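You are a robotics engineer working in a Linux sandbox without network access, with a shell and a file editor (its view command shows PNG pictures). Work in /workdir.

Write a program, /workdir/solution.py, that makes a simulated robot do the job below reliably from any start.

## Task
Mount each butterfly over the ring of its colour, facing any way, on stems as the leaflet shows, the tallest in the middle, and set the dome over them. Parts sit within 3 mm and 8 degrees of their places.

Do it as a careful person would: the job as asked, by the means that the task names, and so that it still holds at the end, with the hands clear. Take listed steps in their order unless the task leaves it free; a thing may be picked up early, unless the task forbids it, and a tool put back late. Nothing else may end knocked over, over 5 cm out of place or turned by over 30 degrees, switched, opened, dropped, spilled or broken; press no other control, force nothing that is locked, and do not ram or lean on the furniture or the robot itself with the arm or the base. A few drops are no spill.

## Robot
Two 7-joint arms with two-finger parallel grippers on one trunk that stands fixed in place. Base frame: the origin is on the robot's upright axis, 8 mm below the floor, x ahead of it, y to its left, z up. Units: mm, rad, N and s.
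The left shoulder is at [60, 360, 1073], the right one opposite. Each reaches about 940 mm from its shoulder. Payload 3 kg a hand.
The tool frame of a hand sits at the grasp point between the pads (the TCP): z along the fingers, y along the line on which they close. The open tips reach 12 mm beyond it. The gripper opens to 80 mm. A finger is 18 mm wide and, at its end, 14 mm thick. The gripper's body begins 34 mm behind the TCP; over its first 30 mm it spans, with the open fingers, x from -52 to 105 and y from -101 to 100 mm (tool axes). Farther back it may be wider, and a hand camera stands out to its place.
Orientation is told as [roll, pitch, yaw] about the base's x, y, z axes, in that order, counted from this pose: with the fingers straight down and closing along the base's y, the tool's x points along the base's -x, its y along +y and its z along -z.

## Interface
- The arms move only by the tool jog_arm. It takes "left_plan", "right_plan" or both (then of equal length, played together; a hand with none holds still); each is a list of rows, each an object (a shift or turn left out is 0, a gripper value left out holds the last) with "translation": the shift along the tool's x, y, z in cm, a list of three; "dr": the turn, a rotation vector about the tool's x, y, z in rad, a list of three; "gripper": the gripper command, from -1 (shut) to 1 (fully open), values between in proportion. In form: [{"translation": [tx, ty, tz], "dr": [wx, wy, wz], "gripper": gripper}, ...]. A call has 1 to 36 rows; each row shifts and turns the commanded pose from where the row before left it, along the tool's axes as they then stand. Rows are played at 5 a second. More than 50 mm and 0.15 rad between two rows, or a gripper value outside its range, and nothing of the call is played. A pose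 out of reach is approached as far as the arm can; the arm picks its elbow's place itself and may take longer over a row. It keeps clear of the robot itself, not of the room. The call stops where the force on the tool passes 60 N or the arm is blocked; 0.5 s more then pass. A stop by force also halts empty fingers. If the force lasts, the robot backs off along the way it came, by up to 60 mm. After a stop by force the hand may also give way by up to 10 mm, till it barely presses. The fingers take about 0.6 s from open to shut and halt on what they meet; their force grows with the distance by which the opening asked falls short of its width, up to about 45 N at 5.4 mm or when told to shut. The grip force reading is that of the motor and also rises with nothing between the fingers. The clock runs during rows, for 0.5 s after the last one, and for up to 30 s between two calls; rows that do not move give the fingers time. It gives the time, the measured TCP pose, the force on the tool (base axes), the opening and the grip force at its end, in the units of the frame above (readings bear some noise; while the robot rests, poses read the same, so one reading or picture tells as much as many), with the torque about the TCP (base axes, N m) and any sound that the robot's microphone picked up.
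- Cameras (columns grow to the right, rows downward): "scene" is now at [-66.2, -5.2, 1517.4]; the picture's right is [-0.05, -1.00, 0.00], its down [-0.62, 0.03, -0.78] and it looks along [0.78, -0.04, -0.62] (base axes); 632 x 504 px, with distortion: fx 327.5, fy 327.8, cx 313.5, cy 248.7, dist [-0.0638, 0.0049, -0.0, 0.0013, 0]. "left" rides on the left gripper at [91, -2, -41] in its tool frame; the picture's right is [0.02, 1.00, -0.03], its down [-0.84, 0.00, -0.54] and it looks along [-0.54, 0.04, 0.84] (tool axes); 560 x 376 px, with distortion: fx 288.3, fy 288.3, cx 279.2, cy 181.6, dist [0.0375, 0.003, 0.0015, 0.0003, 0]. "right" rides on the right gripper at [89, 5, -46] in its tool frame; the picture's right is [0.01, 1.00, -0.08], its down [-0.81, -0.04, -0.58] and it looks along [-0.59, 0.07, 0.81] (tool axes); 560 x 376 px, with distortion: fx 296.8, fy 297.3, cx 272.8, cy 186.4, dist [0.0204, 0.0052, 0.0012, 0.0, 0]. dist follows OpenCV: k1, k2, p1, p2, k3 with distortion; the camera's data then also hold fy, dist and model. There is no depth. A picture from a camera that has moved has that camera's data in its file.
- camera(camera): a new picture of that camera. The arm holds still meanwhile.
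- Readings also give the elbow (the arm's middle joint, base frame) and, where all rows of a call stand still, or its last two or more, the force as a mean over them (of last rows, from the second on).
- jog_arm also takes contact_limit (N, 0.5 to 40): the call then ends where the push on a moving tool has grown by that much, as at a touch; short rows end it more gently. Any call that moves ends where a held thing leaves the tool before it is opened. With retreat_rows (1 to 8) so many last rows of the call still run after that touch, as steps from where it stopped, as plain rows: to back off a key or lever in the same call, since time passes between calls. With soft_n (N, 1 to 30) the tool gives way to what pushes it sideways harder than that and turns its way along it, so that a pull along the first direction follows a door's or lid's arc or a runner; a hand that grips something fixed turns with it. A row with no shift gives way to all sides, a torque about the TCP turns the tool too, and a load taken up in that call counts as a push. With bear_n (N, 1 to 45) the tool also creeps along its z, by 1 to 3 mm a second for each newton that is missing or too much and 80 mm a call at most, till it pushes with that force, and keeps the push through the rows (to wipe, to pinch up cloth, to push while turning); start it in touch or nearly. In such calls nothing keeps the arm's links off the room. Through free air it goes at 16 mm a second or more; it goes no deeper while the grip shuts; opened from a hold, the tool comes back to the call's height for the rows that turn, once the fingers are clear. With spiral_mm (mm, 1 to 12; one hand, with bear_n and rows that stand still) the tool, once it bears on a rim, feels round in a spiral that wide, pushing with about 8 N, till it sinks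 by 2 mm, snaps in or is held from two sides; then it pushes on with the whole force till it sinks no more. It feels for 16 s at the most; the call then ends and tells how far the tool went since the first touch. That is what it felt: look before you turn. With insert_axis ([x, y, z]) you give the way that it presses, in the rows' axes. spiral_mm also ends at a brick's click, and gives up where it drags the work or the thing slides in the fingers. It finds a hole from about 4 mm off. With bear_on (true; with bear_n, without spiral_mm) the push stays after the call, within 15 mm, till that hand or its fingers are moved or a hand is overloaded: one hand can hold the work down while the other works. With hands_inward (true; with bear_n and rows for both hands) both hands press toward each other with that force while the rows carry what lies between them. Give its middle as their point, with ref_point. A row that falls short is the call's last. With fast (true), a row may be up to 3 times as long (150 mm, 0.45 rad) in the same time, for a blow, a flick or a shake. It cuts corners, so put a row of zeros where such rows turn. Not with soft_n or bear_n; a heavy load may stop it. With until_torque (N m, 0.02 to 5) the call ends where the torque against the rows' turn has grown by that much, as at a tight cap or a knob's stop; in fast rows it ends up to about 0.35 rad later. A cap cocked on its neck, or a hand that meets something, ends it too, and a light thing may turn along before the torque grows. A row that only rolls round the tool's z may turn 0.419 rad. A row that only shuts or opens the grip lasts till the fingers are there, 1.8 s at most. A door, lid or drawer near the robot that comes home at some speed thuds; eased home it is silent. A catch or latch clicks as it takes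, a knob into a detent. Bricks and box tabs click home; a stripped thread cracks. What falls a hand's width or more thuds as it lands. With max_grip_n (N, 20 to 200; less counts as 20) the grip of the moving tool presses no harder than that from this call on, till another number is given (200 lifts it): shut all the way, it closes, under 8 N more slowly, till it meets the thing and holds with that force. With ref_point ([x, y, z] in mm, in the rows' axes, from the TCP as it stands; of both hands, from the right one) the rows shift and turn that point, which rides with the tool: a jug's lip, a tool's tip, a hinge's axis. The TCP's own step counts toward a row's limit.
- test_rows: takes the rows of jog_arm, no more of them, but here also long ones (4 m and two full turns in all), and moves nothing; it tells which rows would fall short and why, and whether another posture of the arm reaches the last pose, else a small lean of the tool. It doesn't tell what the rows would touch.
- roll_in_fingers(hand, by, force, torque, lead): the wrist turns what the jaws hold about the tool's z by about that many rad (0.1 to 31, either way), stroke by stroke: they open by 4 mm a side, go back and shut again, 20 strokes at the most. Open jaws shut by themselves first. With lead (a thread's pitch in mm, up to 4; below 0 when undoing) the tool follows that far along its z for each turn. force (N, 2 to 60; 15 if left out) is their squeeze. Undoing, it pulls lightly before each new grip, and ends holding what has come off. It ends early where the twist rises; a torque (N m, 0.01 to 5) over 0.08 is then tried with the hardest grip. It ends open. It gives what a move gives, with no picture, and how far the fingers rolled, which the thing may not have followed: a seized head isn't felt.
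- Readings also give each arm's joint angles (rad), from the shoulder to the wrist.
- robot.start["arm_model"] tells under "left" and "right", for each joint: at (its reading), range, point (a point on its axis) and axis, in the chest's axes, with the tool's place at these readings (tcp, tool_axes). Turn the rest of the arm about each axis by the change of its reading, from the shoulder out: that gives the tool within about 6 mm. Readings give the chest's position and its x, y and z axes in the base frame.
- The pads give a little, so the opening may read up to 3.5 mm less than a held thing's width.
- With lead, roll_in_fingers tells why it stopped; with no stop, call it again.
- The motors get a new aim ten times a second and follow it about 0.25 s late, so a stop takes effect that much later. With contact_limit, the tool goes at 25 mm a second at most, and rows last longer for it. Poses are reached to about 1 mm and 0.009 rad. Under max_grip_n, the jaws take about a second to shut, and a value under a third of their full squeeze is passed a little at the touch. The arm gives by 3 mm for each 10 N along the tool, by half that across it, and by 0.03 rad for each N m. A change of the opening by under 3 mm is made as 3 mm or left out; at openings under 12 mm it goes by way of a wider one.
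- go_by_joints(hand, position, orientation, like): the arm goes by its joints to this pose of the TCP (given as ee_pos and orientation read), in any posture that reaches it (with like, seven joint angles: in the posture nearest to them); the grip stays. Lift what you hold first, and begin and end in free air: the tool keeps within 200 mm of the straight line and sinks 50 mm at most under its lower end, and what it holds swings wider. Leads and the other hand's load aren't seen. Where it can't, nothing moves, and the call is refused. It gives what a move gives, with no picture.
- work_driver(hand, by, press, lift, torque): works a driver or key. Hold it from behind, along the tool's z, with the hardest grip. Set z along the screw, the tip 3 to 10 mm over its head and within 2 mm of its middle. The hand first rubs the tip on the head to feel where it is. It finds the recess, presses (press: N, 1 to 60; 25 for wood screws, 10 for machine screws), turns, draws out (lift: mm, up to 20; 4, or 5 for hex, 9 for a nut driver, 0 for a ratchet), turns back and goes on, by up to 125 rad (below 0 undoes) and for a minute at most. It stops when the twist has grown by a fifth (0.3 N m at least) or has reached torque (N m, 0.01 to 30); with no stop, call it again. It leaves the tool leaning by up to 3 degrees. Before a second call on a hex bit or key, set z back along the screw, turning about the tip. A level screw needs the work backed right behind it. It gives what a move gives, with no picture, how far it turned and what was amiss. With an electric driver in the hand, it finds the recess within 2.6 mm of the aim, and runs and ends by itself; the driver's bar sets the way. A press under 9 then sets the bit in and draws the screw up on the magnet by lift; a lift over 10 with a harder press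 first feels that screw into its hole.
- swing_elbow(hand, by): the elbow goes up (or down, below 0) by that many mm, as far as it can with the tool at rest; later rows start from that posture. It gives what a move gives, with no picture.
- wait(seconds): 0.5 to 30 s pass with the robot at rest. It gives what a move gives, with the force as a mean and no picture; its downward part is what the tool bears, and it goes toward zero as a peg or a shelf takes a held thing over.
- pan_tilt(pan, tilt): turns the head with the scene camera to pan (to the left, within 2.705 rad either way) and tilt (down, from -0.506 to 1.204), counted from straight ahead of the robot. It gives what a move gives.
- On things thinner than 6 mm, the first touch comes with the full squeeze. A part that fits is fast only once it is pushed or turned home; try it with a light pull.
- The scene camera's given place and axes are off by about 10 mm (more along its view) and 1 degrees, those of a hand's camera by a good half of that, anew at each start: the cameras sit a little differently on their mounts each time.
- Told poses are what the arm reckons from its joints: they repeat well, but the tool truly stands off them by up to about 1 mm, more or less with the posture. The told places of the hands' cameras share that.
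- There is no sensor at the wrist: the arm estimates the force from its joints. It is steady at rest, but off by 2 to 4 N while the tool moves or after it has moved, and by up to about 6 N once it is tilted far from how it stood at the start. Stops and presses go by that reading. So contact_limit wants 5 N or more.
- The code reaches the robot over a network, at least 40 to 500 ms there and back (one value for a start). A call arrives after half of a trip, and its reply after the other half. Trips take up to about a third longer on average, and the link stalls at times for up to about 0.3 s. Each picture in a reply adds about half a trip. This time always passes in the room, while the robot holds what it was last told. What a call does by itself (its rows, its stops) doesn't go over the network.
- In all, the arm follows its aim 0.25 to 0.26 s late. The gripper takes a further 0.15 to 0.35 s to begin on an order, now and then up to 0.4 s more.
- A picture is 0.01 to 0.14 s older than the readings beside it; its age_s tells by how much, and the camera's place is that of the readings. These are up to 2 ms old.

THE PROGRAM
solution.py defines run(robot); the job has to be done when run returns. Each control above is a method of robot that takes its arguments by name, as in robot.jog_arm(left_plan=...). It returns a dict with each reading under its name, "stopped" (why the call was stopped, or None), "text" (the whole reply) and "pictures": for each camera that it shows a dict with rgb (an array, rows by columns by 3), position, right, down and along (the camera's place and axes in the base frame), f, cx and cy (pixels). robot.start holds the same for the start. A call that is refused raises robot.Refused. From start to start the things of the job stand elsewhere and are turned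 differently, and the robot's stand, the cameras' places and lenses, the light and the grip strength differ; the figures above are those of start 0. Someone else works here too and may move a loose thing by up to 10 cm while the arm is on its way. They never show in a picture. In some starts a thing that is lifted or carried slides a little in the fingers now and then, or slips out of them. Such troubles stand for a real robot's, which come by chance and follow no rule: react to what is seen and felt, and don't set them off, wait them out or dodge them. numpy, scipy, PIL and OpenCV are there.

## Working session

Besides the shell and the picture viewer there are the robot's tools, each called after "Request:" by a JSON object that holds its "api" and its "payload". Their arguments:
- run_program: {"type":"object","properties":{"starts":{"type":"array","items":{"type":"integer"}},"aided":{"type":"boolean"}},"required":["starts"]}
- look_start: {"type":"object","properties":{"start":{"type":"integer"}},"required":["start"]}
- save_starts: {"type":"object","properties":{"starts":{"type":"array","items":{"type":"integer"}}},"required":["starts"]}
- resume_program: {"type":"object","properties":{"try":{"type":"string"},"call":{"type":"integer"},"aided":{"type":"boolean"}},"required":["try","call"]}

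Start 0 reads:
clock: 0.0
left_ee_pos: [407.1, 53.0, 1110.8]
left_orientation: [0.0, 0.0, 0.002]
left_wrist_force: [0.0, 0.0, 0.0]
left_moment: [0.0, 0.0, 0.0]
left_width: 80.0
left_finger_force: 0.0
left_joint angles: [0.56, -0.284, 0.152, 2.274, 0.047, 1.15, 0.688]
left_elbow: [43.9, 355.0, 1399.0]
right_ee_pos: [463.7, -275.0, 1167.7]
right_orientation: [0.0, 0.0, 0.0]
right_wrist_force: [0.0, 0.0, 0.0]
right_moment: [0.0, 0.0, 0.0]
right_width: 80.0
right_finger_force: 0.1
right_joint angles: [0.103, -0.468, 0.087, 2.293, 0.04, 1.316, 0.171]
right_elbow: [-9.0, -360.1, 1392.0]
chest position: [0.2, -0.0, 1072.9]
chest axes: [[1.0, 0.0005, 0.0], [-0.0005, 1.0, 0.0], [0.0, 0.0, 1.0]]
head pan, tilt: [-0.052, 0.668]
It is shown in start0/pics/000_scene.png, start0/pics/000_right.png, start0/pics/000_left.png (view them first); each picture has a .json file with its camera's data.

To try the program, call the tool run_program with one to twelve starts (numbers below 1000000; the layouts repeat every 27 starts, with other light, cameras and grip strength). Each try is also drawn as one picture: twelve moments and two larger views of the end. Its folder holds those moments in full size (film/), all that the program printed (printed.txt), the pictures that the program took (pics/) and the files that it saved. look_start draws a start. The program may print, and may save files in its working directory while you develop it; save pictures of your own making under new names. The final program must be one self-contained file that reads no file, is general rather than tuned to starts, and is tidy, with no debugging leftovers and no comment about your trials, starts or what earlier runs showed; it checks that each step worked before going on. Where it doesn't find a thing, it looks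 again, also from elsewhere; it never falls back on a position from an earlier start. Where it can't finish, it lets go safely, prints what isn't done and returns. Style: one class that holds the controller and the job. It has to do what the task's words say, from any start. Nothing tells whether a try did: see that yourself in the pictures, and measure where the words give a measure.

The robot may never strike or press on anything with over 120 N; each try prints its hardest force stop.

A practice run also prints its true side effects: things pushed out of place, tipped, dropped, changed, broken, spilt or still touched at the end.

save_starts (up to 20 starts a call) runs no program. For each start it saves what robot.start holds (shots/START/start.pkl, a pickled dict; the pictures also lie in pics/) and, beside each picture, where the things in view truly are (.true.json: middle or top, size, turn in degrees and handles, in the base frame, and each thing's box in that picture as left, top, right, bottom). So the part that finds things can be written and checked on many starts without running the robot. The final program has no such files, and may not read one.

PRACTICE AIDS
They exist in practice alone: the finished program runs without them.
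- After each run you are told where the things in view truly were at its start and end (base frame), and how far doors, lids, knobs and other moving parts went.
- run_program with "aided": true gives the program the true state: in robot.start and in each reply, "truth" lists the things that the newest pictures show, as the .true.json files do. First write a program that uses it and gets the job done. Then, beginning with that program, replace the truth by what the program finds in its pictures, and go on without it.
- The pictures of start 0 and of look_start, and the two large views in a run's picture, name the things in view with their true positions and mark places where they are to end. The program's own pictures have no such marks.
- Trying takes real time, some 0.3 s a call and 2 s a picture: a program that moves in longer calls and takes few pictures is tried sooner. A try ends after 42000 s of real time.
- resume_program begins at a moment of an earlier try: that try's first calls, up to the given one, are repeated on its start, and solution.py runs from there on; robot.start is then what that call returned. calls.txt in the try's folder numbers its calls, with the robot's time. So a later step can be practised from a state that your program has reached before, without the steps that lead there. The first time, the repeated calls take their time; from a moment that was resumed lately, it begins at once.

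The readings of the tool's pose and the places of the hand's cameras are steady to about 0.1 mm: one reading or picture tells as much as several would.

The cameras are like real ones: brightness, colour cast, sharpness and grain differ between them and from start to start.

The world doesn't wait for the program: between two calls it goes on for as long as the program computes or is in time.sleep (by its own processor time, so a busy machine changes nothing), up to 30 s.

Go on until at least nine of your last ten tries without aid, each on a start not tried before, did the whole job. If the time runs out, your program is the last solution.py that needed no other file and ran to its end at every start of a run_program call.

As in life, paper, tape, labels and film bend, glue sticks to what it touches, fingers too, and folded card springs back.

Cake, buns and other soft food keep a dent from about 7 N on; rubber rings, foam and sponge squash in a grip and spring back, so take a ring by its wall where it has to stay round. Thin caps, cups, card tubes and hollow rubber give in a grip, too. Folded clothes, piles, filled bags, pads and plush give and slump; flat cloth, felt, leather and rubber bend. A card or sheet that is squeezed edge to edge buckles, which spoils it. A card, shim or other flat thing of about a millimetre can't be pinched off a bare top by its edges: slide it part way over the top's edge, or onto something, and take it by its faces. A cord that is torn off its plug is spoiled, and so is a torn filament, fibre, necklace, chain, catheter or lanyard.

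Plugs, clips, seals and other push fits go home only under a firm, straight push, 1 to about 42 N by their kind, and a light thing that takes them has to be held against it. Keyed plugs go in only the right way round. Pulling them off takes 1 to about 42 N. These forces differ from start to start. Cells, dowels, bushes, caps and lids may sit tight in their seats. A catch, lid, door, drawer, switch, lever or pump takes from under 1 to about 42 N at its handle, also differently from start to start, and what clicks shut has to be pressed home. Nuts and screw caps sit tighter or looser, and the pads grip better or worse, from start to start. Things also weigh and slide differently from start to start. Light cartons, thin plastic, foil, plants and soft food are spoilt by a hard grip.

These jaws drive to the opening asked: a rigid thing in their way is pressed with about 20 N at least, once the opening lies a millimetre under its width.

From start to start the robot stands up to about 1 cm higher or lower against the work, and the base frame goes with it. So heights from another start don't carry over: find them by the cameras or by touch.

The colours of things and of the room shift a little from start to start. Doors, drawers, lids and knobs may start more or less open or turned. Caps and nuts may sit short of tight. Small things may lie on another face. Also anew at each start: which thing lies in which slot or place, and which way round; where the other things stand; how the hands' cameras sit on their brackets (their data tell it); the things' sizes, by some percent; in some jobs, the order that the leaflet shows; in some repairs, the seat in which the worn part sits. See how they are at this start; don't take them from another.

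```bash
cd /workdir; ls -laR . | head -50; cat start0/pics/*.json
```

```text
.:
total 16
drwxr-xr-x  4 agent agent 4096 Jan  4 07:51 .
drwxr-xr-x 22 root  root  4096 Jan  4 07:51 ..
drwxr-xr-x  2 agent agent 4096 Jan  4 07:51 pics
drwxr-xr-x  3 agent agent 4096 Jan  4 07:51 start0

./pics:
total 8
drwxr-xr-x 2 agent agent 4096 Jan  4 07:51 .
drwxr-xr-x 4 agent agent 4096 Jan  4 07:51 ..

./start0:
total 12
drwxr-xr-x 3 agent agent 4096 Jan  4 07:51 .
drwxr-xr-x 4 agent agent 4096 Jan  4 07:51 ..
drwxr-xr-x 2 agent agent 4096 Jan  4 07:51 pics

./start0/pics:
total 1196
drwxr-xr-x 2 agent agent   4096 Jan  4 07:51 .
drwxr-xr-x 3 agent agent   4096 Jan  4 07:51 ..
-rw-r--r-- 1 agent agent    269 Jan  1  1970 000_left.json
-rw-r--r-- 1 agent agent 357124 Jan  1  1970 000_left.png
-rw-r--r-- 1 agent agent    272 Jan  1  1970 000_right.json
-rw-r--r-- 1 agent agent 332777 Jan  1  1970 000_right.png
-rw-r--r-- 1 agent agent    271 Jan  1  1970 000_scene.json
-rw-r--r-- 1 agent agent 504036 Jan  1  1970 000_scene.png
{"position": [316.1, 52.0, 1151.9], "right": [-0.0228, 0.9991, 0.0345], "down": [0.8423, 0.0007, 0.539], "along": [0.5385, 0.0413, -0.8416], "f": 288.3, "cx": 279.2, "cy": 181.6, "fy": 288.3, "dist": [0.0375, 0.003, 0.0015, 0.0003, 0], "model": "radial", "age_s": 0.02}{"position": [374.9, -269.6, 1213.5], "right": [-0.0083, 0.9969, 0.0781], "down": [0.8106, -0.0391, 0.5843], "along": [0.5856, 0.0681, -0.8078], "f": 296.8, "cx": 272.8, "cy": 186.4, "fy": 297.3, "dist": [0.0204, 0.0052, 0.0012, 0.0, 0], "model": "radial", "age_s": 0.048}{"position": [-66.2, -5.2, 1517.4], "right": [-0.0522, -0.9986, 0.0], "down": [-0.6193, 0.0324, -0.7845], "along": [0.7834, -0.041, -0.6202], "f": 327.5, "cx": 313.5, "cy": 248.7, "fy": 327.8, "dist": [-0.0638, 0.0049, -0.0, 0.0013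, 0], "model": "radial", "age_s": 0.024}
```

View /workdir/start0/pics/000_scene.png

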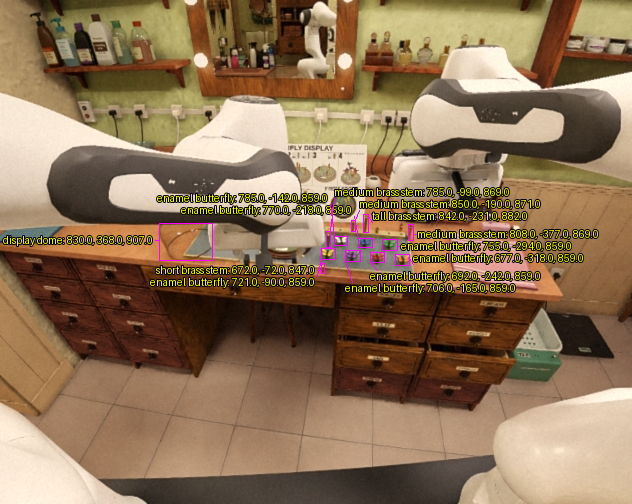

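View /workdir/start0/pics/000_right.png

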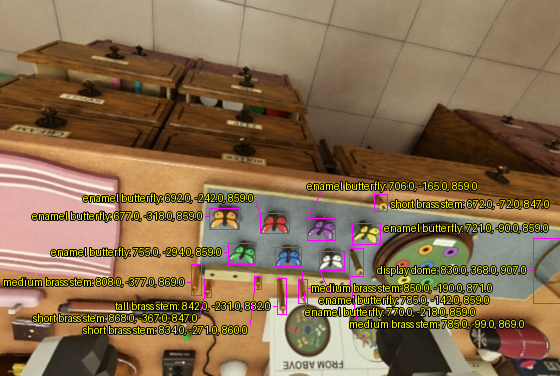

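View /workdir/start0/pics/000_left.png

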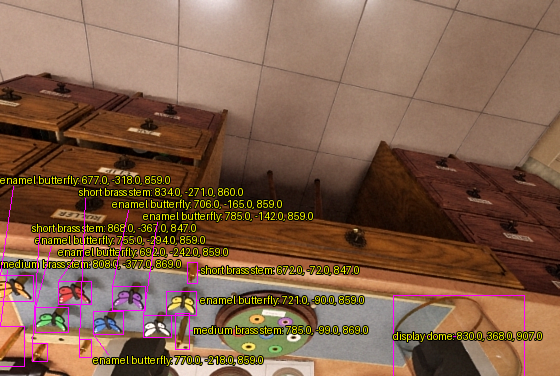

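Request:
{"api": "save_starts", "payload": {"starts": [0,1,2,3,4,5,6,7,8,9,10,11]}}

```text
shots/0: start.pkl, pics/000_scene.true.json, pics/000_right.true.json, pics/000_left.true.json
shots/1: start.pkl, pics/000_scene.true.json, pics/000_right.true.json, pics/000_left.true.json
shots/2: start.pkl, pics/000_scene.true.json, pics/000_right.true.json, pics/000_left.true.json
shots/3: start.pkl, pics/000_scene.true.json, pics/000_right.true.json, pics/000_left.true.json
shots/4: start.pkl, pics/000_scene.true.json, pics/000_right.true.json, pics/000_left.true.json
shots/5: start.pkl, pics/000_scene.true.json, pics/000_right.true.json, pics/000_left.true.json
shots/6: start.pkl, pics/000_scene.true.json, pics/000_right.true.json, pics/000_left.true.json
shots/7: start.pkl, pics/000_scene.true.json, pics/000_right.true.json, pics/000_left.true.json
shots/8: start.pkl, pics/000_scene.true.json, pics/000_right.true.json, pics/000_left.true.json
shots/9: start.pkl, pics/000_scene.true.json, pics/000_right.true.json, pics/000_left.true.json
shots/10: start.pkl, pics/000_scene.true.json, pics/000_right.true.json, pics/000_left.true.json
shots/11: start.pkl, pics/000_scene.true.json, pics/000_right.true.json, pics/000_left.true.json
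```

Request:
{"api": "look_start", "payload": {"start": 1}}

```text
clock: 0.0
left_ee_pos: [522.1, 170.6, 1114.9]
left_orientation: [0.0, 0.0, 0.0]
left_wrist_force: [0.0, 0.0, 0.0]
left_moment: [0.0, 0.0, 0.0]
left_width: 80.0
left_finger_force: 0.0
left_joint angles: [0.297, -0.176, 0.087, 2.154, 0.016, 1.162, 0.375]
left_elbow: [82.0, 346.0, 1398.9]
right_ee_pos: [562.6, -195.9, 1181.6]
right_orientation: [-0.002, -0.002, 0.0]
right_wrist_force: [0.0, 0.0, 0.0]
right_moment: [0.0, 0.0, 0.0]
right_width: 80.0
right_finger_force: 0.1
right_joint angles: [0.223, -0.108, 0.089, 1.909, 0.009, 1.34, 0.309]
right_elbow: [105.1, -341.8, 1396.0]
chest position: [0.1, 0.2, 1073.1]
chest axes: [[1.0, -0.0005, 0.0], [0.0005, 1.0, 0.0], [0.0, 0.0, 1.0]]
head pan, tilt: [0.058, 0.667]
pictures: runs/002_start1/pics/000_scene.png, runs/002_start1/pics/000_right.png, runs/002_start1/pics/000_left.png
```

```bash
cd /workdir; cat shots/0/pics/000_scene.true.json; echo; cat shots/0/pics/000_right.true.json; echo; python3 -c "
import pickle
d=pickle.load(open('shots/0/start.pkl','rb'))
for k,v in d.items():
    if k=='pictures':
        for c,p in v.items(): print(c,{a:(b if a!='rgb' else b.shape) for a,b in p.items()})
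    else: print(k,repr(v))
"; nproc; free -g; python3 -c "import cv2,scipy,numpy,sys; print(cv2.__version__,scipy.__version__,numpy.__version__,sys.version)"; pip list 2>/dev/null
```

```text
{"time_s": 0.0, "things": [{"name": "tall brass stem", "centre": [842.0, -231.0, 882.0], "size": [11.0, 11.0, 82.0], "yaw": 95.0, "tilt": 0, "foot_top_z": [841.0, 923.0], "box": [363, 214, 368, 232]}, {"name": "enamel butterfly", "centre": [770.0, -218.0, 859.0], "size": [45.0, 32.0, 23.0], "yaw": -91.0, "tilt": 0, "foot_top_z": [847.0, 870.0], "box": [358, 238, 372, 247]}, {"name": "medium brass stem", "centre": [808.0, -377.0, 869.0], "size": [11.0, 11.0, 59.0], "yaw": 175.0, "tilt": 0, "foot_top_z": [840.0, 899.0], "box": [408, 224, 413, 240]}, {"name": "enamel butterfly", "centre": [692.0, -242.0, 859.0], "size": [45.0, 32.0, 23.0], "yaw": -94.0, "tilt": 0, "foot_top_z": [847.0, 870.0], "box": [370, 252, 384, 262]}, {"name": "short brass stem", "centre": [672.0, -72.0, 847.0], "size": [11.0, 11.0, 37.0], "yaw": 117.0, "tilt": 0, "foot_top_z": [828.0, 865.0], "box": [321, 263, 324, 273]}, {"name": "enamel butterfly", "centre": [721.0, -90.0, 859.0], "size": [45.0, 32.0, 23.0], "yaw": -105.0, "tilt": 0, "foot_top_z": [847.0, 870.0], "box": [321, 248, 335, 259]}, {"name": "medium brass stem", "centre": [850.0, -190.0, 871.0], "size": [11.0, 11.0, 59.0], "yaw": -5.0, "tilt": 0, "foot_top_z": [841.0, 901.0], "box": [351, 220, 355, 231]}, {"name": "enamel butterfly", "centre": [755.0, -294.0, 859.0], "size": [45.0, 32.0, 23.0], "yaw": -111.0, "tilt": 0, "foot_top_z": [847.0, 870.0], "box": [382, 239, 397, 250]}, {"name": "short brass stem", "centre": [868.0, -367.0, 847.0], "size": [11.0, 11.0, 37.0], "yaw": -119.0, "tilt": 0, "foot_top_z": [828.0, 865.0]}, {"name": "enamel butterfly",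 "centre": [785.0, -142.0, 859.0], "size": [45.0, 32.0, 23.0], "yaw": -89.0, "tilt": 0, "foot_top_z": [847.0, 870.0], "box": [334, 236, 347, 245]}, {"name": "medium brass stem", "centre": [785.0, -99.0, 869.0], "size": [11.0, 11.0, 59.0], "yaw": -72.0, "tilt": 0, "foot_top_z": [840.0, 899.0], "box": [326, 231, 330, 247]}, {"name": "enamel butterfly", "centre": [706.0, -165.0, 859.0], "size": [45.0, 32.0, 23.0], "yaw": -107.0, "tilt": 0, "foot_top_z": [847.0, 870.0], "box": [345, 250, 360, 261]}, {"name": "short brass stem", "centre": [834.0, -271.0, 860.0], "size": [11.0, 11.0, 37.0], "yaw": -80.0, "tilt": 0, "foot_top_z": [841.0, 878.0]}, {"name": "enamel butterfly", "centre": [677.0, -318.0, 859.0], "size": [45.0, 32.0, 23.0], "yaw": -97.0, "tilt": 0, "foot_top_z": [847.0, 870.0], "box": [395, 254, 409, 265]}, {"name": "display dome", "centre": [830.0, 368.0, 907.0], "size": [166.0, 166.0, 142.0], "yaw": 88.0, "tilt": 6, "foot_top_z": [827.0, 988.0], "box": [159, 223, 212, 260]}]}
{"time_s": 0.0, "things": [{"name": "tall brass stem", "centre": [842.0, -231.0, 882.0], "size": [11.0, 11.0, 82.0], "yaw": 95.0, "tilt": 0, "foot_top_z": [841.0, 923.0], "box": [277, 278, 286, 314]}, {"name": "enamel butterfly", "centre": [770.0, -218.0, 859.0], "size": [45.0, 32.0, 23.0], "yaw": -91.0, "tilt": 0, "foot_top_z": [847.0, 870.0], "box": [275, 247, 301, 266]}, {"name": "medium brass stem", "centre": [808.0, -377.0, 869.0], "size": [11.0, 11.0, 59.0], "yaw": 175.0, "tilt": 0, "foot_top_z": [840.0, 899.0], "box": [191, 264, 201, 295]}, {"name": "enamel butterfly", "centre": [692.0, -242.0, 859.0], "size": [45.0, 32.0, 23.0], "yaw": -94.0, "tilt": 0, "foot_top_z": [847.0, 870.0], "box": [260, 213, 289, 233]}, {"name": "short brass stem", "centre": [672.0, -72.0, 847.0], "size": [11.0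, 11.0, 37.0], "yaw": 117.0, "tilt": 0, "foot_top_z": [828.0, 865.0], "box": [374, 194, 387, 211]}, {"name": "enamel butterfly", "centre": [721.0, -90.0, 859.0], "size": [45.0, 32.0, 23.0], "yaw": -105.0, "tilt": 0, "foot_top_z": [847.0, 870.0], "box": [352, 223, 380, 244]}, {"name": "medium brass stem", "centre": [850.0, -190.0, 871.0], "size": [11.0, 11.0, 59.0], "yaw": -5.0, "tilt": 0, "foot_top_z": [841.0, 901.0], "box": [298, 279, 307, 303]}, {"name": "enamel butterfly", "centre": [755.0, -294.0, 859.0], "size": [45.0, 32.0, 23.0], "yaw": -111.0, "tilt": 0, "foot_top_z": [847.0, 870.0], "box": [228, 243, 255, 264]}, {"name": "short brass stem", "centre": [868.0, -367.0, 847.0], "size": [11.0, 11.0, 37.0], "yaw": -119.0, "tilt": 0, "foot_top_z": [828.0, 865.0], "box": [204, 279, 211, 297]}, {"name": "enamel butterfly", "centre": [785.0, -142.0, 859.0], "size": [45.0, 32.0, 23.0], "yaw": -89.0, "tilt": 0, "foot_top_z": [847.0, 870.0], "box": [319, 251, 344, 270]}, {"name": "medium brass stem", "centre": [785.0, -99.0, 869.0], "size": [11.0, 11.0, 59.0], "yaw": -72.0, "tilt": 0, "foot_top_z": [840.0, 899.0], "box": [349, 248, 363, 276]}, {"name": "enamel butterfly", "centre": [706.0, -165.0, 859.0], "size": [45.0, 32.0, 23.0], "yaw": -107.0, "tilt": 0, "foot_top_z": [847.0, 870.0], "box": [307, 218, 335, 240]}, {"name": "short brass stem", "centre": [834.0, -271.0, 860.0], "size": [11.0, 11.0, 37.0], "yaw": -80.0, "tilt": 0, "foot_top_z": [841.0, 878.0], "box": [254, 276, 261, 289]}, {"name": "enamel butterfly", "centre": [677.0, -318.0, 859.0], "size": [45.0, 32.0, 23.0], "yaw": -97.0, "tilt": 0, "foot_top_z": [847.0, 870.0], "box": [209, 208, 239, 229]}, {"name": "display dome", "centre": [830.0, 368.0, 907.0], "size": [166.0, 166.0, 142.0], "yaw": 88.0, "tilt": 6, "foot_top_z":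 [827.0, 988.0], "box": [533, 238, 564, 303]}]}
stopped None
text 'clock: 0.0\nleft_ee_pos: [407.1, 53.0, 1110.8]\nleft_orientation: [0.0, 0.0, 0.002]\nleft_wrist_force: [0.0, 0.0, 0.0]\nleft_moment: [0.0, 0.0, 0.0]\nleft_width: 80.0\nleft_finger_force: 0.0\nleft_joint angles: [0.56, -0.284, 0.152, 2.274, 0.047, 1.15, 0.688]\nleft_elbow: [43.9, 355.0, 1399.0]\nright_ee_pos: [463.7, -275.0, 1167.7]\nright_orientation: [0.0, 0.0, 0.0]\nright_wrist_force: [0.0, 0.0, 0.0]\nright_moment: [0.0, 0.0, 0.0]\nright_width: 80.0\nright_finger_force: 0.1\nright_joint angles: [0.103, -0.468, 0.087, 2.293, 0.04, 1.316, 0.171]\nright_elbow: [-9.0, -360.1, 1392.0]\nchest position: [0.2, -0.0, 1072.9]\nchest axes: [[1.0, 0.0005, 0.0], [-0.0005, 1.0, 0.0], [0.0, 0.0, 1.0]]\nhead pan, tilt: [-0.052, 0.668]'
clock 0.0
left_ee_pos [407.1, 53.0, 1110.8]
left_orientation [0.0, 0.0, 0.002]
left_wrist_force [0.0, 0.0, 0.0]
left_moment [0.0, 0.0, 0.0]
left_width 80.0
left_finger_force 0.0
left_joint angles [0.56, -0.284, 0.152, 2.274, 0.047, 1.15, 0.688]
left_elbow [43.9, 355.0, 1399.0]
right_ee_pos [463.7, -275.0, 1167.7]
right_orientation [0.0, 0.0, 0.0]
right_wrist_force [0.0, 0.0, 0.0]
right_moment [0.0, 0.0, 0.0]
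right_width 80.0
right_finger_force 0.1
right_joint angles [0.103, -0.468, 0.087, 2.293, 0.04, 1.316, 0.171]
right_elbow [-9.0, -360.1, 1392.0]
chest position [0.2, -0.0, 1072.9]
chest axes [[1.0, 0.0005, 0.0], [-0.0005, 1.0, 0.0], [0.0, 0.0, 1.0]]
head pan, tilt [-0.052, 0.668]
scene {'position': array([ -66.2,   -5.2, 1517.4]), 'right': array([-0.0522, -0.9986,  0.    ]), 'down': array([-0.6193,  0.0324, -0.7845]), 'along': array([ 0.7834, -0.041 , -0.6202]), 'f': 327.5, 'cx': 313.5, 'cy': 248.7, 'fy': 327.8, 'dist': array([-0.0638,  0.0049, -0.    ,  0.0013,  0.    ]), 'model': 'radial', 'age_s': 0.024, 'rgb': (504, 632, 3)}
right {'position': array([ 374.9, -269.6, 1213.5]), 'right': array([-0.0083,  0.9969,  0.0781]), 'down': array([ 0.8106, -0.0391,  0.5843]), 'along': array([ 0.5856,  0.0681, -0.8078]), 'f': 296.8, 'cx': 272.8, 'cy': 186.4, 'fy': 297.3, 'dist': array([0.0204, 0.0052, 0.0012, 0.    , 0.    ]), 'model': 'radial', 'age_s': 0.048, 'rgb': (376, 560, 3)}
left {'position': array([ 316.1,   52. , 1151.9]), 'right': array([-0.0228,  0.9991,  0.0345]), 'down': array([8.423e-01, 7.000e-04, 5.390e-01]), 'along': array([ 0.5385,  0.0413, -0.8416]), 'f': 288.3, 'cx': 279.2, 'cy': 181.6, 'fy': 288.3, 'dist': array([0.0375, 0.003 , 0.0015, 0.0003, 0.    ]), 'model': 'radial', 'age_s': 0.02, 'rgb': (376, 560, 3)}
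arm_model {'left': {'at': [0.55955, -0.28519, 0.15202, 2.27364, 0.04643, 1.15087, 0.68714], 'range': [[-2.86234, 2.86234], [-1.72788, 1.72788], [-2.86234, 2.86234], [0.10472, 3.03687], [-2.86234, 2.86234], [-0.57596, 3.12414], [-3.64774, 2.07694]], 'point': [[60.0, 360.0, 0.0], [60.0, 360.0, 0.0], [-15.4, 407.2, 303.2], [44.3, 355.1, 326.2], [339.1, 108.6, 244.7], [339.1, 108.6, 244.7], [407.1, 52.9, 137.7]], 'axis': [[0.0, 0.0, -1.0], [0.5309, 0.8475, 0.0], [0.2385, -0.1494, -0.9596], [0.6478, 0.7606, 0.0426], [-0.7062, 0.5786, 0.4081], [0.6339, 0.7735, 0.0002], [0.0001, -0.0004, 1.0]], 'slides': [False, False, False, False, False, False, False], 'tcp': [407.1, 52.9, 37.7], 'tool_axes': [[-1.0, -0.0005, 0.0001], [-0.0005, 1.0, 0.0004], [-0.0001, 0.0004, -1.0]]}, 'right': {'at': [0.1035, -0.46757, 0.08657, 2.29249, 0.04049, 1.31563, 0.17087], 'range': [[-2.86234, 2.86234], [-1.72788, 1.72788], [-2.86234, 2.86234], [0.10472, 3.03687], [-2.86234, 2.86234], [-0.57596, 3.12414], [-3.64774, 2.07694]], 'point': [[60.0, -360.0, 0.0], [60.0, -360.0, 0.0], [-81.6, -374.7, 282.1], [-9.4, -360.0, 319.1], [376.7, -290.1, 301.8], [376.7, -290.1, 301.8], [463.4, -275.2, 194.8]], 'axis': [[0.0, 0.0, 1.0], [-0.1033, 0.9946, 0.0], [-0.4482, -0.0466, 0.8927], [-0.1798, 0.9829, -0.039], [0.9535, 0.1643, -0.2528], [-0.1698, 0.9855, 0.0001], [-0.0003, 0.0001, -1.0]], 'slides': [False, False, False, False, False, False, False], 'tcp': [463.3, -275.1, 94.8], 'tool_axes': [[-1.0, 0.0002, 0.0004], [0.0002, 1.0, 0.0001], [-0.0003, 0.0001, -1.0]]}}
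2
               total        used        free      shared  buff/cache   available
Mem:               3           0           3           0           0           3
Swap:              0           0           0
4.12.0 1.16.1 2.3.5 3.13.15 (main, Aug  5 2026, 12:25:43) [GCC 15.3.0]
```

View /workdir/runs/002_start1/pics/000_scene.png

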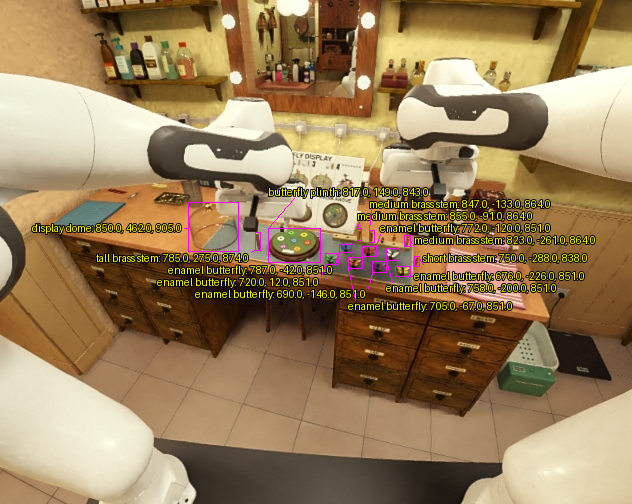

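View /workdir/runs/002_start1/pics/000_right.png

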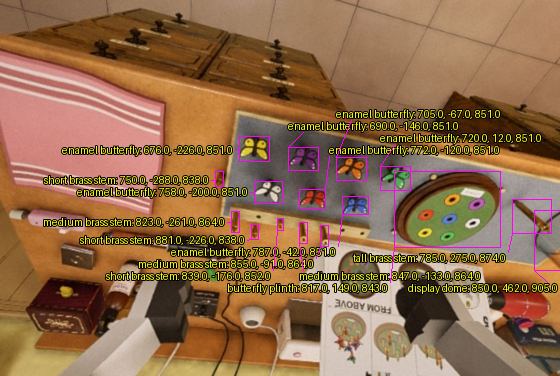

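View /workdir/runs/002_start1/pics/000_left.png

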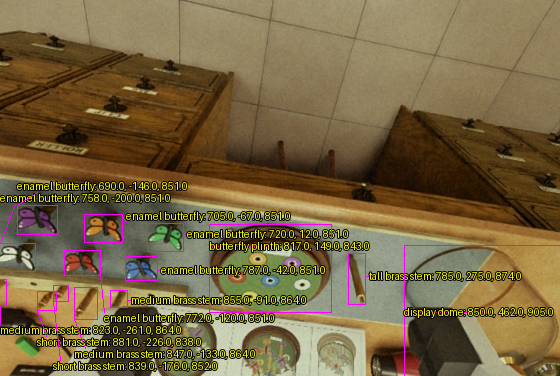

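Request:
{"api": "save_starts", "payload": {"starts": [12,13,14,15,16,17,18,19,20,21,22,23,24,25,26]}}

```text
shots/12: start.pkl, pics/000_scene.true.json, pics/000_right.true.json, pics/000_left.true.json
shots/13: start.pkl, pics/000_scene.true.json, pics/000_right.true.json, pics/000_left.true.json
shots/14: start.pkl, pics/000_scene.true.json, pics/000_right.true.json, pics/000_left.true.json
shots/15: start.pkl, pics/000_scene.true.json, pics/000_right.true.json, pics/000_left.true.json
shots/16: start.pkl, pics/000_scene.true.json, pics/000_right.true.json, pics/000_left.true.json
shots/17: start.pkl, pics/000_scene.true.json, pics/000_right.true.json, pics/000_left.true.json
shots/18: start.pkl, pics/000_scene.true.json, pics/000_right.true.json, pics/000_left.true.json
shots/19: start.pkl, pics/000_scene.true.json, pics/000_right.true.json, pics/000_left.true.json
shots/20: start.pkl, pics/000_scene.true.json, pics/000_right.true.json, pics/000_left.true.json
shots/21: start.pkl, pics/000_scene.true.json, pics/000_right.true.json, pics/000_left.true.json
shots/22: start.pkl, pics/000_scene.true.json, pics/000_right.true.json, pics/000_left.true.json
shots/23: start.pkl, pics/000_scene.true.json, pics/000_right.true.json, pics/000_left.true.json
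shots/24: start.pkl, pics/000_scene.true.json, pics/000_right.true.json, pics/000_left.true.json
shots/25: start.pkl, pics/000_scene.true.json, pics/000_right.true.json, pics/000_left.true.json
shots/26: start.pkl, pics/000_scene.true.json, pics/000_right.true.json, pics/000_left.true.json
```

```bash
cd /workdir; cat > tab.py <<'E'
import json,glob,pickle,sys
for s in range(27):
    T={}
    for f in glob.glob(f'shots/{s}/pics/*.true.json'):
        for t in json.load(open(f))['things']:
            T[(t['name'],tuple(t['centre']))]=t
    d=pickle.load(open(f'shots/{s}/start.pkl','rb'))
    print('==',s,d['left_ee_pos'],d['right_ee_pos'],d['head pan, tilt'],d['chest position'])
    for k in sorted(T):
        t=T[k]
        if 'enamel' in k[0] and s>1: continue
        print('  ',t['name'],t['centre'],t['size'],t['yaw'],t['tilt'],t['foot_top_z'],{a:b for a,b in t.items() if a not in('name','centre','size','yaw','tilt','foot_top_z','box')} or '')
E
python3 tab.py | head -150
```

```text
== 0 [407.1, 53.0, 1110.8] [463.7, -275.0, 1167.7] [-0.052, 0.668] [0.2, -0.0, 1072.9]
   display dome [830.0, 368.0, 907.0] [166.0, 166.0, 142.0] 88.0 6 [827.0, 988.0] 
   enamel butterfly [677.0, -318.0, 859.0] [45.0, 32.0, 23.0] -97.0 0 [847.0, 870.0] 
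   enamel butterfly [692.0, -242.0, 859.0] [45.0, 32.0, 23.0] -94.0 0 [847.0, 870.0] 
   enamel butterfly [706.0, -165.0, 859.0] [45.0, 32.0, 23.0] -107.0 0 [847.0, 870.0] 
   enamel butterfly [721.0, -90.0, 859.0] [45.0, 32.0, 23.0] -105.0 0 [847.0, 870.0] 
   enamel butterfly [755.0, -294.0, 859.0] [45.0, 32.0, 23.0] -111.0 0 [847.0, 870.0] 
   enamel butterfly [770.0, -218.0, 859.0] [45.0, 32.0, 23.0] -91.0 0 [847.0, 870.0] 
   enamel butterfly [785.0, -142.0, 859.0] [45.0, 32.0, 23.0] -89.0 0 [847.0, 870.0] 
   medium brass stem [785.0, -99.0, 869.0] [11.0, 11.0, 59.0] -72.0 0 [840.0, 899.0] 
   medium brass stem [808.0, -377.0, 869.0] [11.0, 11.0, 59.0] 175.0 0 [840.0, 899.0] 
   medium brass stem [850.0, -190.0, 871.0] [11.0, 11.0, 59.0] -5.0 0 [841.0, 901.0] 
   short brass stem [672.0, -72.0, 847.0] [11.0, 11.0, 37.0] 117.0 0 [828.0, 865.0] 
   short brass stem [834.0, -271.0, 860.0] [11.0, 11.0, 37.0] -80.0 0 [841.0, 878.0] 
   short brass stem [868.0, -367.0, 847.0] [11.0, 11.0, 37.0] -119.0 0 [828.0, 865.0] 
   tall brass stem [842.0, -231.0, 882.0] [11.0, 11.0, 82.0] 95.0 0 [841.0, 923.0] 
== 1 [522.1, 170.6, 1114.9] [562.6, -195.9, 1181.6] [0.058, 0.667] [0.1, 0.2, 1073.1]
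   butterfly plinth [817.0, 149.0, 843.0] [193.0, 193.0, 24.0] -100.0 0 [831.0, 855.0] 
   display dome [850.0, 462.0, 905.0] [173.0, 173.0, 147.0] -46.0 0 [831.0, 979.0] 
   enamel butterfly [676.0, -226.0, 851.0] [47.0, 33.0, 24.0] -96.0 0 [839.0, 863.0] 
   enamel butterfly [690.0, -146.0, 851.0] [47.0, 33.0, 24.0] -102.0 0 [839.0, 863.0] 
   enamel butterfly [705.0, -67.0, 851.0] [47.0, 33.0, 24.0] -105.0 0 [839.0, 863.0] 
   enamel butterfly [720.0, 12.0, 851.0] [47.0, 33.0, 24.0] -114.0 0 [839.0, 863.0] 
   enamel butterfly [758.0, -200.0, 851.0] [47.0, 33.0, 24.0] -115.0 0 [839.0, 863.0] 
   enamel butterfly [772.0, -120.0, 851.0] [47.0, 33.0, 24.0] -97.0 0 [839.0, 863.0] 
   enamel butterfly [787.0, -42.0, 851.0] [47.0, 33.0, 24.0] -87.0 0 [839.0, 863.0] 
   medium brass stem [823.0, -261.0, 864.0] [12.0, 12.0, 62.0] -100.0 0 [833.0, 895.0] 
   medium brass stem [847.0, -133.0, 864.0] [12.0, 12.0, 62.0] -38.0 0 [833.0, 895.0] 
   medium brass stem [855.0, -91.0, 864.0] [12.0, 12.0, 62.0] -15.0 0 [833.0, 895.0] 
   short brass stem [750.0, -288.0, 838.0] [12.0, 12.0, 38.0] 47.0 0 [819.0, 858.0] 
   short brass stem [839.0, -176.0, 852.0] [12.0, 12.0, 38.0] 59.0 0 [833.0, 871.0] 
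   short brass stem [881.0, -226.0, 838.0] [12.0, 12.0, 38.0] 46.0 0 [819.0, 858.0] 
   tall brass stem [785.0, 275.0, 874.0] [12.0, 12.0, 86.0] -74.0 0 [831.0, 917.0] 
== 2 [417.2, 580.4, 1128.4] [457.0, -304.5, 1075.2] [-0.016, 0.565] [-0.1, -0.1, 1073.1]
   display dome [794.0, 281.0, 899.0] [170.0, 170.0, 144.0] -4.0 0 [827.0, 971.0] 
   medium brass stem [762.0, -356.0, 857.0] [12.0, 12.0, 61.0] 32.0 0 [827.0, 887.0] 
   medium brass stem [796.0, -252.0, 859.0] [12.0, 12.0, 61.0] 164.0 0 [829.0, 889.0] 
   medium brass stem [817.0, -170.0, 859.0] [12.0, 12.0, 61.0] -179.0 0 [829.0, 889.0] Traceback (most recent call last):
  File "/workdir/tab.py", line 12, in <module>
    print('  ',t['name'],t['centre'],t['size'],t['yaw'],t['tilt'],t['foot_top_z'],{a:b for a,b in t.items() if a not in('name','centre','size','yaw','tilt','foot_top_z','box')} or '')
                                     ~^^^^^^^^
KeyError: 'size'
```

```bash
cd /workdir; cat > tab.py <<'E'
import json,glob,pickle,sys
for s in range(27):
    T={}
    for f in glob.glob(f'shots/{s}/pics/*.true.json'):
        for t in json.load(open(f))['things']:
            T[(t['name'],tuple(t.get('centre',t.get('top',[]))))]=t
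    d=pickle.load(open(f'shots/{s}/start.pkl','rb'))
    print('==',s,d['left_ee_pos'],d['right_ee_pos'],d['head pan, tilt'])
    out=[];B=[]
    for k in sorted(T):
        t=T[k]
        c=[int(x) for x in k[1]]
        if 'enamel' in k[0]: B.append(c[:2]); z=t.get('foot_top_z'); continue
        if 'stem' in k[0] and 'size' in t: out.append(f"{k[0][0]}{c[:2]}f{t['foot_top_z'][0]:.0f}"+(f" TILT{t['tilt']}" if t['tilt'] else ''));continue
        print('  ',{a:b for a,b in t.items() if a!='box'}.values())
    print('  ',' '.join(out).replace(', ',','))
    print('   B',str(B).replace(' ',''),z)
E
python3 tab.py | sed 's/dict_values//; s/\.0//g'
```

```text
== 0 [407.1, 53, 1110.8] [463.7, -275, 1167.7] [-052, 0.668]
   (['display dome', [830, 368, 907], [166, 166, 142], 88, 6, [827, 988]])
   m[785,-99]f840 m[808,-377]f840 m[850,-190]f841 s[672,-72]f828 s[834,-271]f841 s[868,-367]f828 t[842,-231]f841
   B [[677,-318],[692,-242],[706,-165],[721,-90],[755,-294],[770,-218],[785,-142]] [847, 870]
== 1 [522.1, 170.6, 1114.9] [562.6, -195.9, 1181.6] [058, 0.667]
   (['butterfly plinth', [817, 149, 843], [193, 193, 24], -100, 0, [831, 855]])
   (['display dome', [850, 462, 905], [173, 173, 147], -46, 0, [831, 979]])
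   m[823,-261]f833 m[847,-133]f833 m[855,-91]f833 s[750,-288]f819 s[839,-176]f833 s[881,-226]f819 t[785,275]f831
   B [[676,-226],[690,-146],[705,-67],[720,12],[758,-200],[772,-120],[787,-42]] [839, 863]
== 2 [417.2, 580.4, 1128.4] [457, -304.5, 1075.2] [-016, 0.565]
   (['display dome', [794, 281, 899], [170, 170, 144], -4, 0, [827, 971]])
   (['rose face cloth', [639, -581, 818], [[487, -654, 818], [713, -740, 818], [796, -515, 818], [570, -430, 818]], 818, [[713, -740, 818], [796, -515, 818], [570, -430, 818], [487, -654, 818]], 1])
   m[762,-356]f827 m[796,-252]f829 m[817,-170]f829 s[796,-70]f827 s[798,-116]f827 t[807,-211]f829
   B [[634,-290],[653,-214],[673,-137],[692,-61],[715,-270],[735,-194],[754,-118]] [835, 858]
== 3 [536.9, 102.1, 1106.2] [445.8, -354.6, 1140] [054, 0.586]
   (['butterfly plinth', [751, 15, 843], [192, 192, 24], -97, 0, [831, 855]])
   (['display dome', [756, 275, 905], [173, 173, 147], -158, 0, [831, 978]])
   m[769,-157]f831 m[784,-393]f833 m[794,-308]f833 s[640,143]f819 s[732,-401]f831 s[781,-208]f831 t[799,-265]f833
   B [[634,-368],[644,-288],[653,-208],[663,-128],[714,-337],[724,-257],[733,-177]] [839, 863]
== 4 [565.8, 146.1, 1145.2] [502.5, -213.6, 1108.1] [0.178, 0.698]
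   (['butterfly plinth', [745, 157, 845], [190, 190, 23], -90, 0, [833, 857]])
   (['display dome', [717, 413, 906], [171, 171, 145], 16, 0, [833, 979]])
   m[800,-69]f833 m[822,-155]f835 m[823,-112]f835 s[623,-115]f822 s[625,119]f822 s[860,-140]f822 t[822,-240]f835
   B [[672,-231],[673,-151],[674,-72],[674,8],[747,-192],[748,-112],[749,-33]] [841, 865]
== 5 [615.9, 109.3, 1154.3] [486.9, -414.2, 1099.7] [-065, 0.66]
   (['butterfly plinth', [791, 50, 839], [188, 188, 23], -102, 0, [827, 850]])
   (['display dome', [881, 344, 899], [169, 169, 144], 24, 0, [827, 971]])
   m[771,-347]f827 m[806,-268]f829 m[815,-226]f829 s[758,-402]f816 s[845,-274]f816 s[852,-191]f827 t[823,-185]f829
   B [[646,-313],[662,-236],[678,-159],[693,-82],[726,-290],[742,-213],[758,-136]] [835, 858]
== 6 [675, 106.4, 1144.8] [473.6, -343.8, 1072.9] [068, 0.489]
   (['butterfly plinth', [694, 124, 834], [181, 181, 22], -94, 0, [823, 846]])
   (['display dome', [741, 396, 893], [163, 163, 139], -166, 0, [823, 962]])
   m[730,-157]f823 m[735,12]f823 m[737,-125]f823 s[727,-263]f823 s[773,-337]f812 s[798,-204]f812 t[730,-87]f823
   B [[605,-243],[610,-167],[614,-91],[619,-15],[679,-209],[683,-133],[688,-58]] [831, 853]
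== 7 [480, 442.8, 1159.2] [629.2, -74.5, 1113.7] [0.422, 0.712]
   (['butterfly plinth', [665, 430, 836], [183, 183, 22], -77, 0, [825, 847]])
   (['display dome', [595, 704, 895], [164, 164, 140], 135, 0, [825, 965]])
   m[762,223]f825 m[788,328]f825 m[796,194]f827 s[546,414]f814 s[822,74]f827 s[852,13]f814 t[788,139]f825
   B [[631,274],[647,200],[664,125],[681,51],[709,252],[726,178],[742,103]] [832, 855]
== 8 [332.2, 49.5, 1124.1] [533.9, -367.7, 1105.5] [0.176, 0.74]
   (['display dome', [648, 407, 898], [173, 173, 147], -83, 0, [824, 972]])
   (['rose face cloth', [643, -550, 815], [[507, -650, 815], [746, -691, 815], [784, -455, 815], [546, -414, 815]], 816, [[746, -691, 815], [784, -455, 815], [546, -414, 815], [507, -650, 815]], 1])
   m[709,-279]f824 m[736,-202]f826 m[741,-116]f826 s[532,-209]f812 s[547,-172]f824 s[687,-299]f824 t[738,-159]f826
   B [[581,-272],[585,-192],[589,-111],[594,-31],[658,-236],[663,-156],[667,-76]] [832, 856]
== 9 [583.1, 143.4, 1103.9] [468.2, -284.7, 1129.1] [-024, 0.712]
   (['butterfly plinth', [730, 110, 850], [194, 194, 24], -99, 0, [838, 862]])
   (['display dome', [769, 396, 913], [175, 175, 149], -145, 0, [838, 987]])
   m[728,-321]f838 m[752,-11]f838 m[769,-174]f840 s[580,-84]f827 s[737,-212]f838 s[800,-264]f827 t[752,-147]f838
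   B [[600,-272],[612,-192],[624,-111],[636,-31],[681,-244],[693,-163],[705,-83]] [846, 871]
== 10 [511.1, 460.1, 1147.6] [435.7, -547.6, 1092.6] [0.23, 0.775]
   (['butterfly plinth', [689, 415, 846], [194, 194, 24], -77, 0, [834, 858]])
   (['display dome', [673, 744, 905], [174, 174, 148], -76, 6, [819, 992]])
   m[832,168]f836 m[842,125]f836 m[862,41]f836 s[627,156]f822 s[798,217]f834 s[802,176]f834 t[771,295]f834
   B [[655,250],[674,171],[693,92],[712,13],[739,227],[758,149],[777,70]] [842, 866]
== 11 [581.2, 160.2, 1132.6] [584.9, -378, 1156.8] [033, 0.696]
   (['butterfly plinth', [722, 137, 847], [195, 195, 24], -96, 0, [835, 859]])
   (['display dome', [814, 444, 907], [175, 175, 149], -15, 6, [820, 994]])
   m[761,-276]f837 m[770,-189]f837 m[775,-145]f837 s[594,-8]f835 s[752,-96]f835 s[779,-102]f837 t[718,12]f835
   B [[610,-252],[618,-171],[627,-90],[635,-9],[690,-220],[699,-138],[707,-58]] [843, 867]
== 12 [483, 440.7, 1133.1] [554.9, -114.7, 1184.5] [0.379, 0.705]
   (['butterfly plinth', [673, 426, 849], [181, 181, 22], -75, 0, [838, 860]])
   (['display dome', [609, 701, 907], [163, 163, 139], 155, 0, [838, 977]])
   m[741,298]f838 m[795,188]f838 m[822,158]f840 s[627,113]f827 s[779,242]f838 s[866,192]f827 t[842,79]f840
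   B [[645,271],[664,197],[683,123],[702,50],[723,252],[743,178],[762,105]] [845, 868]
== 13 [633.3, 142.8, 1144.3] [433.5, -289.4, 1105.5] [087, 0.724]
   (['butterfly plinth', [719, 98, 838], [195, 195, 24], -93, 0, [826, 850]])
   (['display dome', [705, 348, 900], [175, 175, 149], 47, 0, [826, 975]])
   m[781,-311]f828 m[785,-224]f828 m[787,-180]f828 s[582,-196]f814 s[758,-103]f826 s[812,-88]f826 t[789,-137]f828
   B [[629,-296],[632,-215],[636,-133],[640,-52],[707,-259],[711,-178],[715,-97]] [834, 858]
== 14 [679.8, 159.1, 1089.5] [498.9, -442.7, 1179] [033, 0.546]
   (['butterfly plinth', [797, 9, 842], [188, 188, 23], -104, 0, [830, 853]])
   (['display dome', [865, 294, 902], [169, 169, 144], -18, 0, [830, 974]])
   m[753,-394]f830 m[798,-308]f832 m[819,-226]f832 s[759,-440]f819 s[827,-111]f830 s[843,-325]f819 t[809,-267]f832
   B [[637,-347],[656,-271],[675,-194],[694,-118],[718,-327],[737,-250],[756,-174]] [838, 861]
== 15 [624.4, 216.8, 1086.2] [580.4, -349.8, 1115.5] [0.208, 0.7]
   (['butterfly plinth', [665, 183, 836], [195, 195, 24], -87, 0, [824, 848]])
   (['display dome', [621, 462, 899], [176, 176, 150], -65, 0, [824, 973]])
   m[746,-219]f824 m[760,-44]f826 m[765,-132]f826 s[571,-108]f824 s[680,-254]f824 s[772,-274]f809 TILT90 t[736,-86]f824
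   B [[602,25],[607,-57],[612,-139],[616,-220],[681,-12],[686,-93],[690,-175]] [832, 856]
== 16 [599, 163.1, 1118.6] [457.1, -274, 1151.1] [038, 0.709]
   (['butterfly plinth', [771, 25, 837], [190, 190, 23], -98, 0, [825, 849]])
   (['display dome', [824, 248, 898], [171, 171, 146], -33, 0, [825, 971]])
   m[765,-374]f825 m[794,-227]f825 m[805,-295]f827 s[643,-35]f814 s[732,-368]f825 s[779,-129]f825 t[811,-253]f827
   B [[646,-351],[657,-272],[669,-193],[680,-114],[725,-322],[737,-243],[749,-164]] [833, 857]
== 17 [527.9, -29.6, 1168.6] [403, -327.8, 1082] [-0.182, 0.728]
   (['butterfly plinth', [719, -58, 840], [190, 190, 23], -104, 0, [828, 852]])
   (['display dome', [842, 233, 899], [171, 171, 146], 26, 7, [814, 984]])
   m[633,-471]f828 m[666,-201]f828 m[731,-339]f830 s[602,-22]f817 s[676,-451]f828 s[741,-297]f830 t[721,-380]f830
   B [[557,-420],[576,-342],[595,-265],[615,-188],[639,-399],[659,-321],[678,-244]] [836, 860]
== 18 [477.4, 86.2, 1152.9] [577.6, -394.3, 1064.7] [-042, 0.719]
   (['display dome', [765, 400, 894], [166, 166, 141], -41, 0, [823, 964]])
   (['rose face cloth', [634, -563, 814], [[488, -647, 815], [720, -714, 815], [785, -485, 815], [553, -417, 815]], 815, [[720, -714, 815], [785, -485, 815], [553, -417, 815], [488, -647, 815]], 1])
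   m[755,-145]f823 m[764,-217]f825 m[771,-176]f825 s[588,-63]f812 s[654,-340]f812 s[791,-295]f812 t[735,-315]f823
   B [[609,-267],[621,-191],[634,-114],[647,-38],[687,-241],[699,-164],[712,-88]] [830, 854]
== 19 [516.7, 99.1, 1082.9] [597.7, -349.8, 1114.6] [0.108, 0.723]
   (['butterfly plinth', [692, 69, 838], [187, 187, 23], -101, 0, [826, 849]])
   (['display dome', [720, 368, 898], [168, 168, 143], -13, 0, [826, 969]])
   m[692,-329]f828 m[709,-247]f828 m[725,-165]f828 s[561,21]f815 s[666,-47]f826 s[768,-95]f826 t[717,-206]f828
   B [[550,-293],[565,-217],[580,-140],[595,-63],[629,-269],[645,-192],[660,-116]] [834, 857]
== 20 [491.8, 257.6, 1080.1] [591, -183, 1126.7] [0.173, 0.703]
   (['butterfly plinth', [673, 299, 850], [187, 187, 23], -89, 0, [838, 861]])
   (['display dome', [670, 589, 910], [168, 168, 143], -74, 0, [838, 981]])
   m[621,429]f838 m[754,78]f840 m[757,-90]f840 s[633,-158]f827 s[666,-142]f827 s[733,0]f838 t[755,36]f840
   B [[606,150],[607,72],[609,-6],[610,-84],[680,112],[681,34],[683,-44]] [846, 869]
== 21 [628.4, 122.3, 1123.8] [530, -245.6, 1112.6] [0.143, 0.703]
   (['butterfly plinth', [658, 165, 852], [186, 186, 23], -90, 0, [841, 864]])
   (['display dome', [662, 421, 912], [168, 168, 142], -174, 0, [841, 983]])
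   m[737,-140]f843 m[737,-98]f843 m[737,-56]f843 s[535,-186]f829 s[766,-13]f841 s[773,-142]f829 t[744,-243]f841
   B [[590,-60],[590,17],[591,-216],[591,-139],[663,-21],[664,-177],[664,-99]] [848, 872]
== 22 [633.8, 23.5, 1148.2] [416.8, -401.2, 1174] [012, 0.714]
   (['butterfly plinth', [706, -6, 852], [195, 195, 24], -104, 0, [840, 864]])
   (['display dome', [726, 304, 913], [175, 175, 149], 12, 7, [827, 999]])
   m[690,-420]f842 m[710,-335]f842 m[721,-292]f842 s[489,-426]f828 s[663,-145]f840 s[765,-311]f828 t[731,-250]f842
   B [[543,-376],[562,-297],[581,-218],[600,-139],[627,-355],[646,-275],[665,-196]] [848, 872]
== 23 [582.1, 119.4, 1139] [583.5, -349.4, 1129] [-01, 0.696]
   (['butterfly plinth', [791, 27, 835], [181, 181, 22], -100, 0, [824, 847]])
   (['display dome', [891, 319, 891], [163, 163, 139], -11, 6, [810, 972]])
   m[782,-353]f824 m[798,-247]f824 m[829,-198]f826 s[643,-128]f813 s[717,157]f824 s[905,-239]f811 TILT90 t[815,-278]f826
   B [[662,-327],[675,-252],[688,-178],[701,-103],[739,-302],[752,-227],[764,-152]] [832, 854]
== 24 [659.2, 179.2, 1160.1] [573.1, -231, 1166.1] [-016, 0.703]
   (['butterfly plinth', [739, 166, 843], [189, 189, 23], -99, 0, [831, 854]])
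   (['display dome', [795, 449, 903], [170, 170, 145], -161, 0, [831, 976]])
   m[609,-1]f831 m[738,-226]f831 m[776,-110]f833 s[745,-140]f831 s[771,-2]f831 s[783,-302]f819 t[782,-68]f833
   B [[611,-205],[623,-127],[635,-49],[647,29],[690,-177],[703,-99],[714,-21]] [839, 862]
== 25 [331.7, 47.6, 1179.6] [565.4, -348.7, 1169.9] [-01, 0.723]
   (['display dome', [869, 363, 908], [165, 165, 140], -85, 7, [825, 991]])
   (['rose face cloth', [620, -575, 832], [[470, -652, 832], [698, -731, 832], [775, -505, 832], [546, -426, 832]], 832, [[698, -731, 832], [775, -505, 832], [546, -426, 832], [470, -652, 832]], 1])
   m[749,-314]f842 m[751,-65]f840 m[785,-153]f842 s[739,-244]f840 s[794,-276]f829 s[815,-213]f829 t[759,-185]f840
   B [[611,-275],[627,-201],[644,-126],[660,-51],[689,-253],[706,-179],[722,-104]] [848, 871]
== 26 [624.3, 187.2, 1132.4] [532, -271, 1152.7] [0.283, 0.712]
   (['butterfly plinth', [652, 242, 851], [187, 187, 23], -80, 0, [840, 863]])
   (['display dome', [589, 502, 911], [168, 168, 143], 170, 0, [840, 983]])
   m[763,-44]f840 m[769,37]f842 m[776,-5]f842 s[598,-32]f840 s[600,-127]f828 s[826,-170]f828 t[775,-139]f840
   B [[611,84],[625,7],[639,-70],[653,-147],[690,58],[704,-19],[718,-96]] [847, 871]
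```

Request:
{"api": "save_starts", "payload": {"starts": [27,28,42,50,69,77,1000,1001,54321,999999]}}

```text
shots/27: start.pkl, pics/000_scene.true.json, pics/000_right.true.json, pics/000_left.true.json
shots/28: start.pkl, pics/000_scene.true.json, pics/000_right.true.json, pics/000_left.true.json
shots/42: start.pkl, pics/000_scene.true.json, pics/000_right.true.json, pics/000_left.true.json
shots/50: start.pkl, pics/000_scene.true.json, pics/000_right.true.json, pics/000_left.true.json
shots/69: start.pkl, pics/000_scene.true.json, pics/000_right.true.json, pics/000_left.true.json
shots/77: start.pkl, pics/000_scene.true.json, pics/000_right.true.json, pics/000_left.true.json
shots/1000: start.pkl, pics/000_scene.true.json, pics/000_right.true.json, pics/000_left.true.json
shots/1001: start.pkl, pics/000_scene.true.json, pics/000_right.true.json, pics/000_left.true.json
shots/54321: start.pkl, pics/000_scene.true.json, pics/000_right.true.json, pics/000_left.true.json
shots/999999: start.pkl, pics/000_scene.true.json, pics/000_right.true.json, pics/000_left.true.json
```

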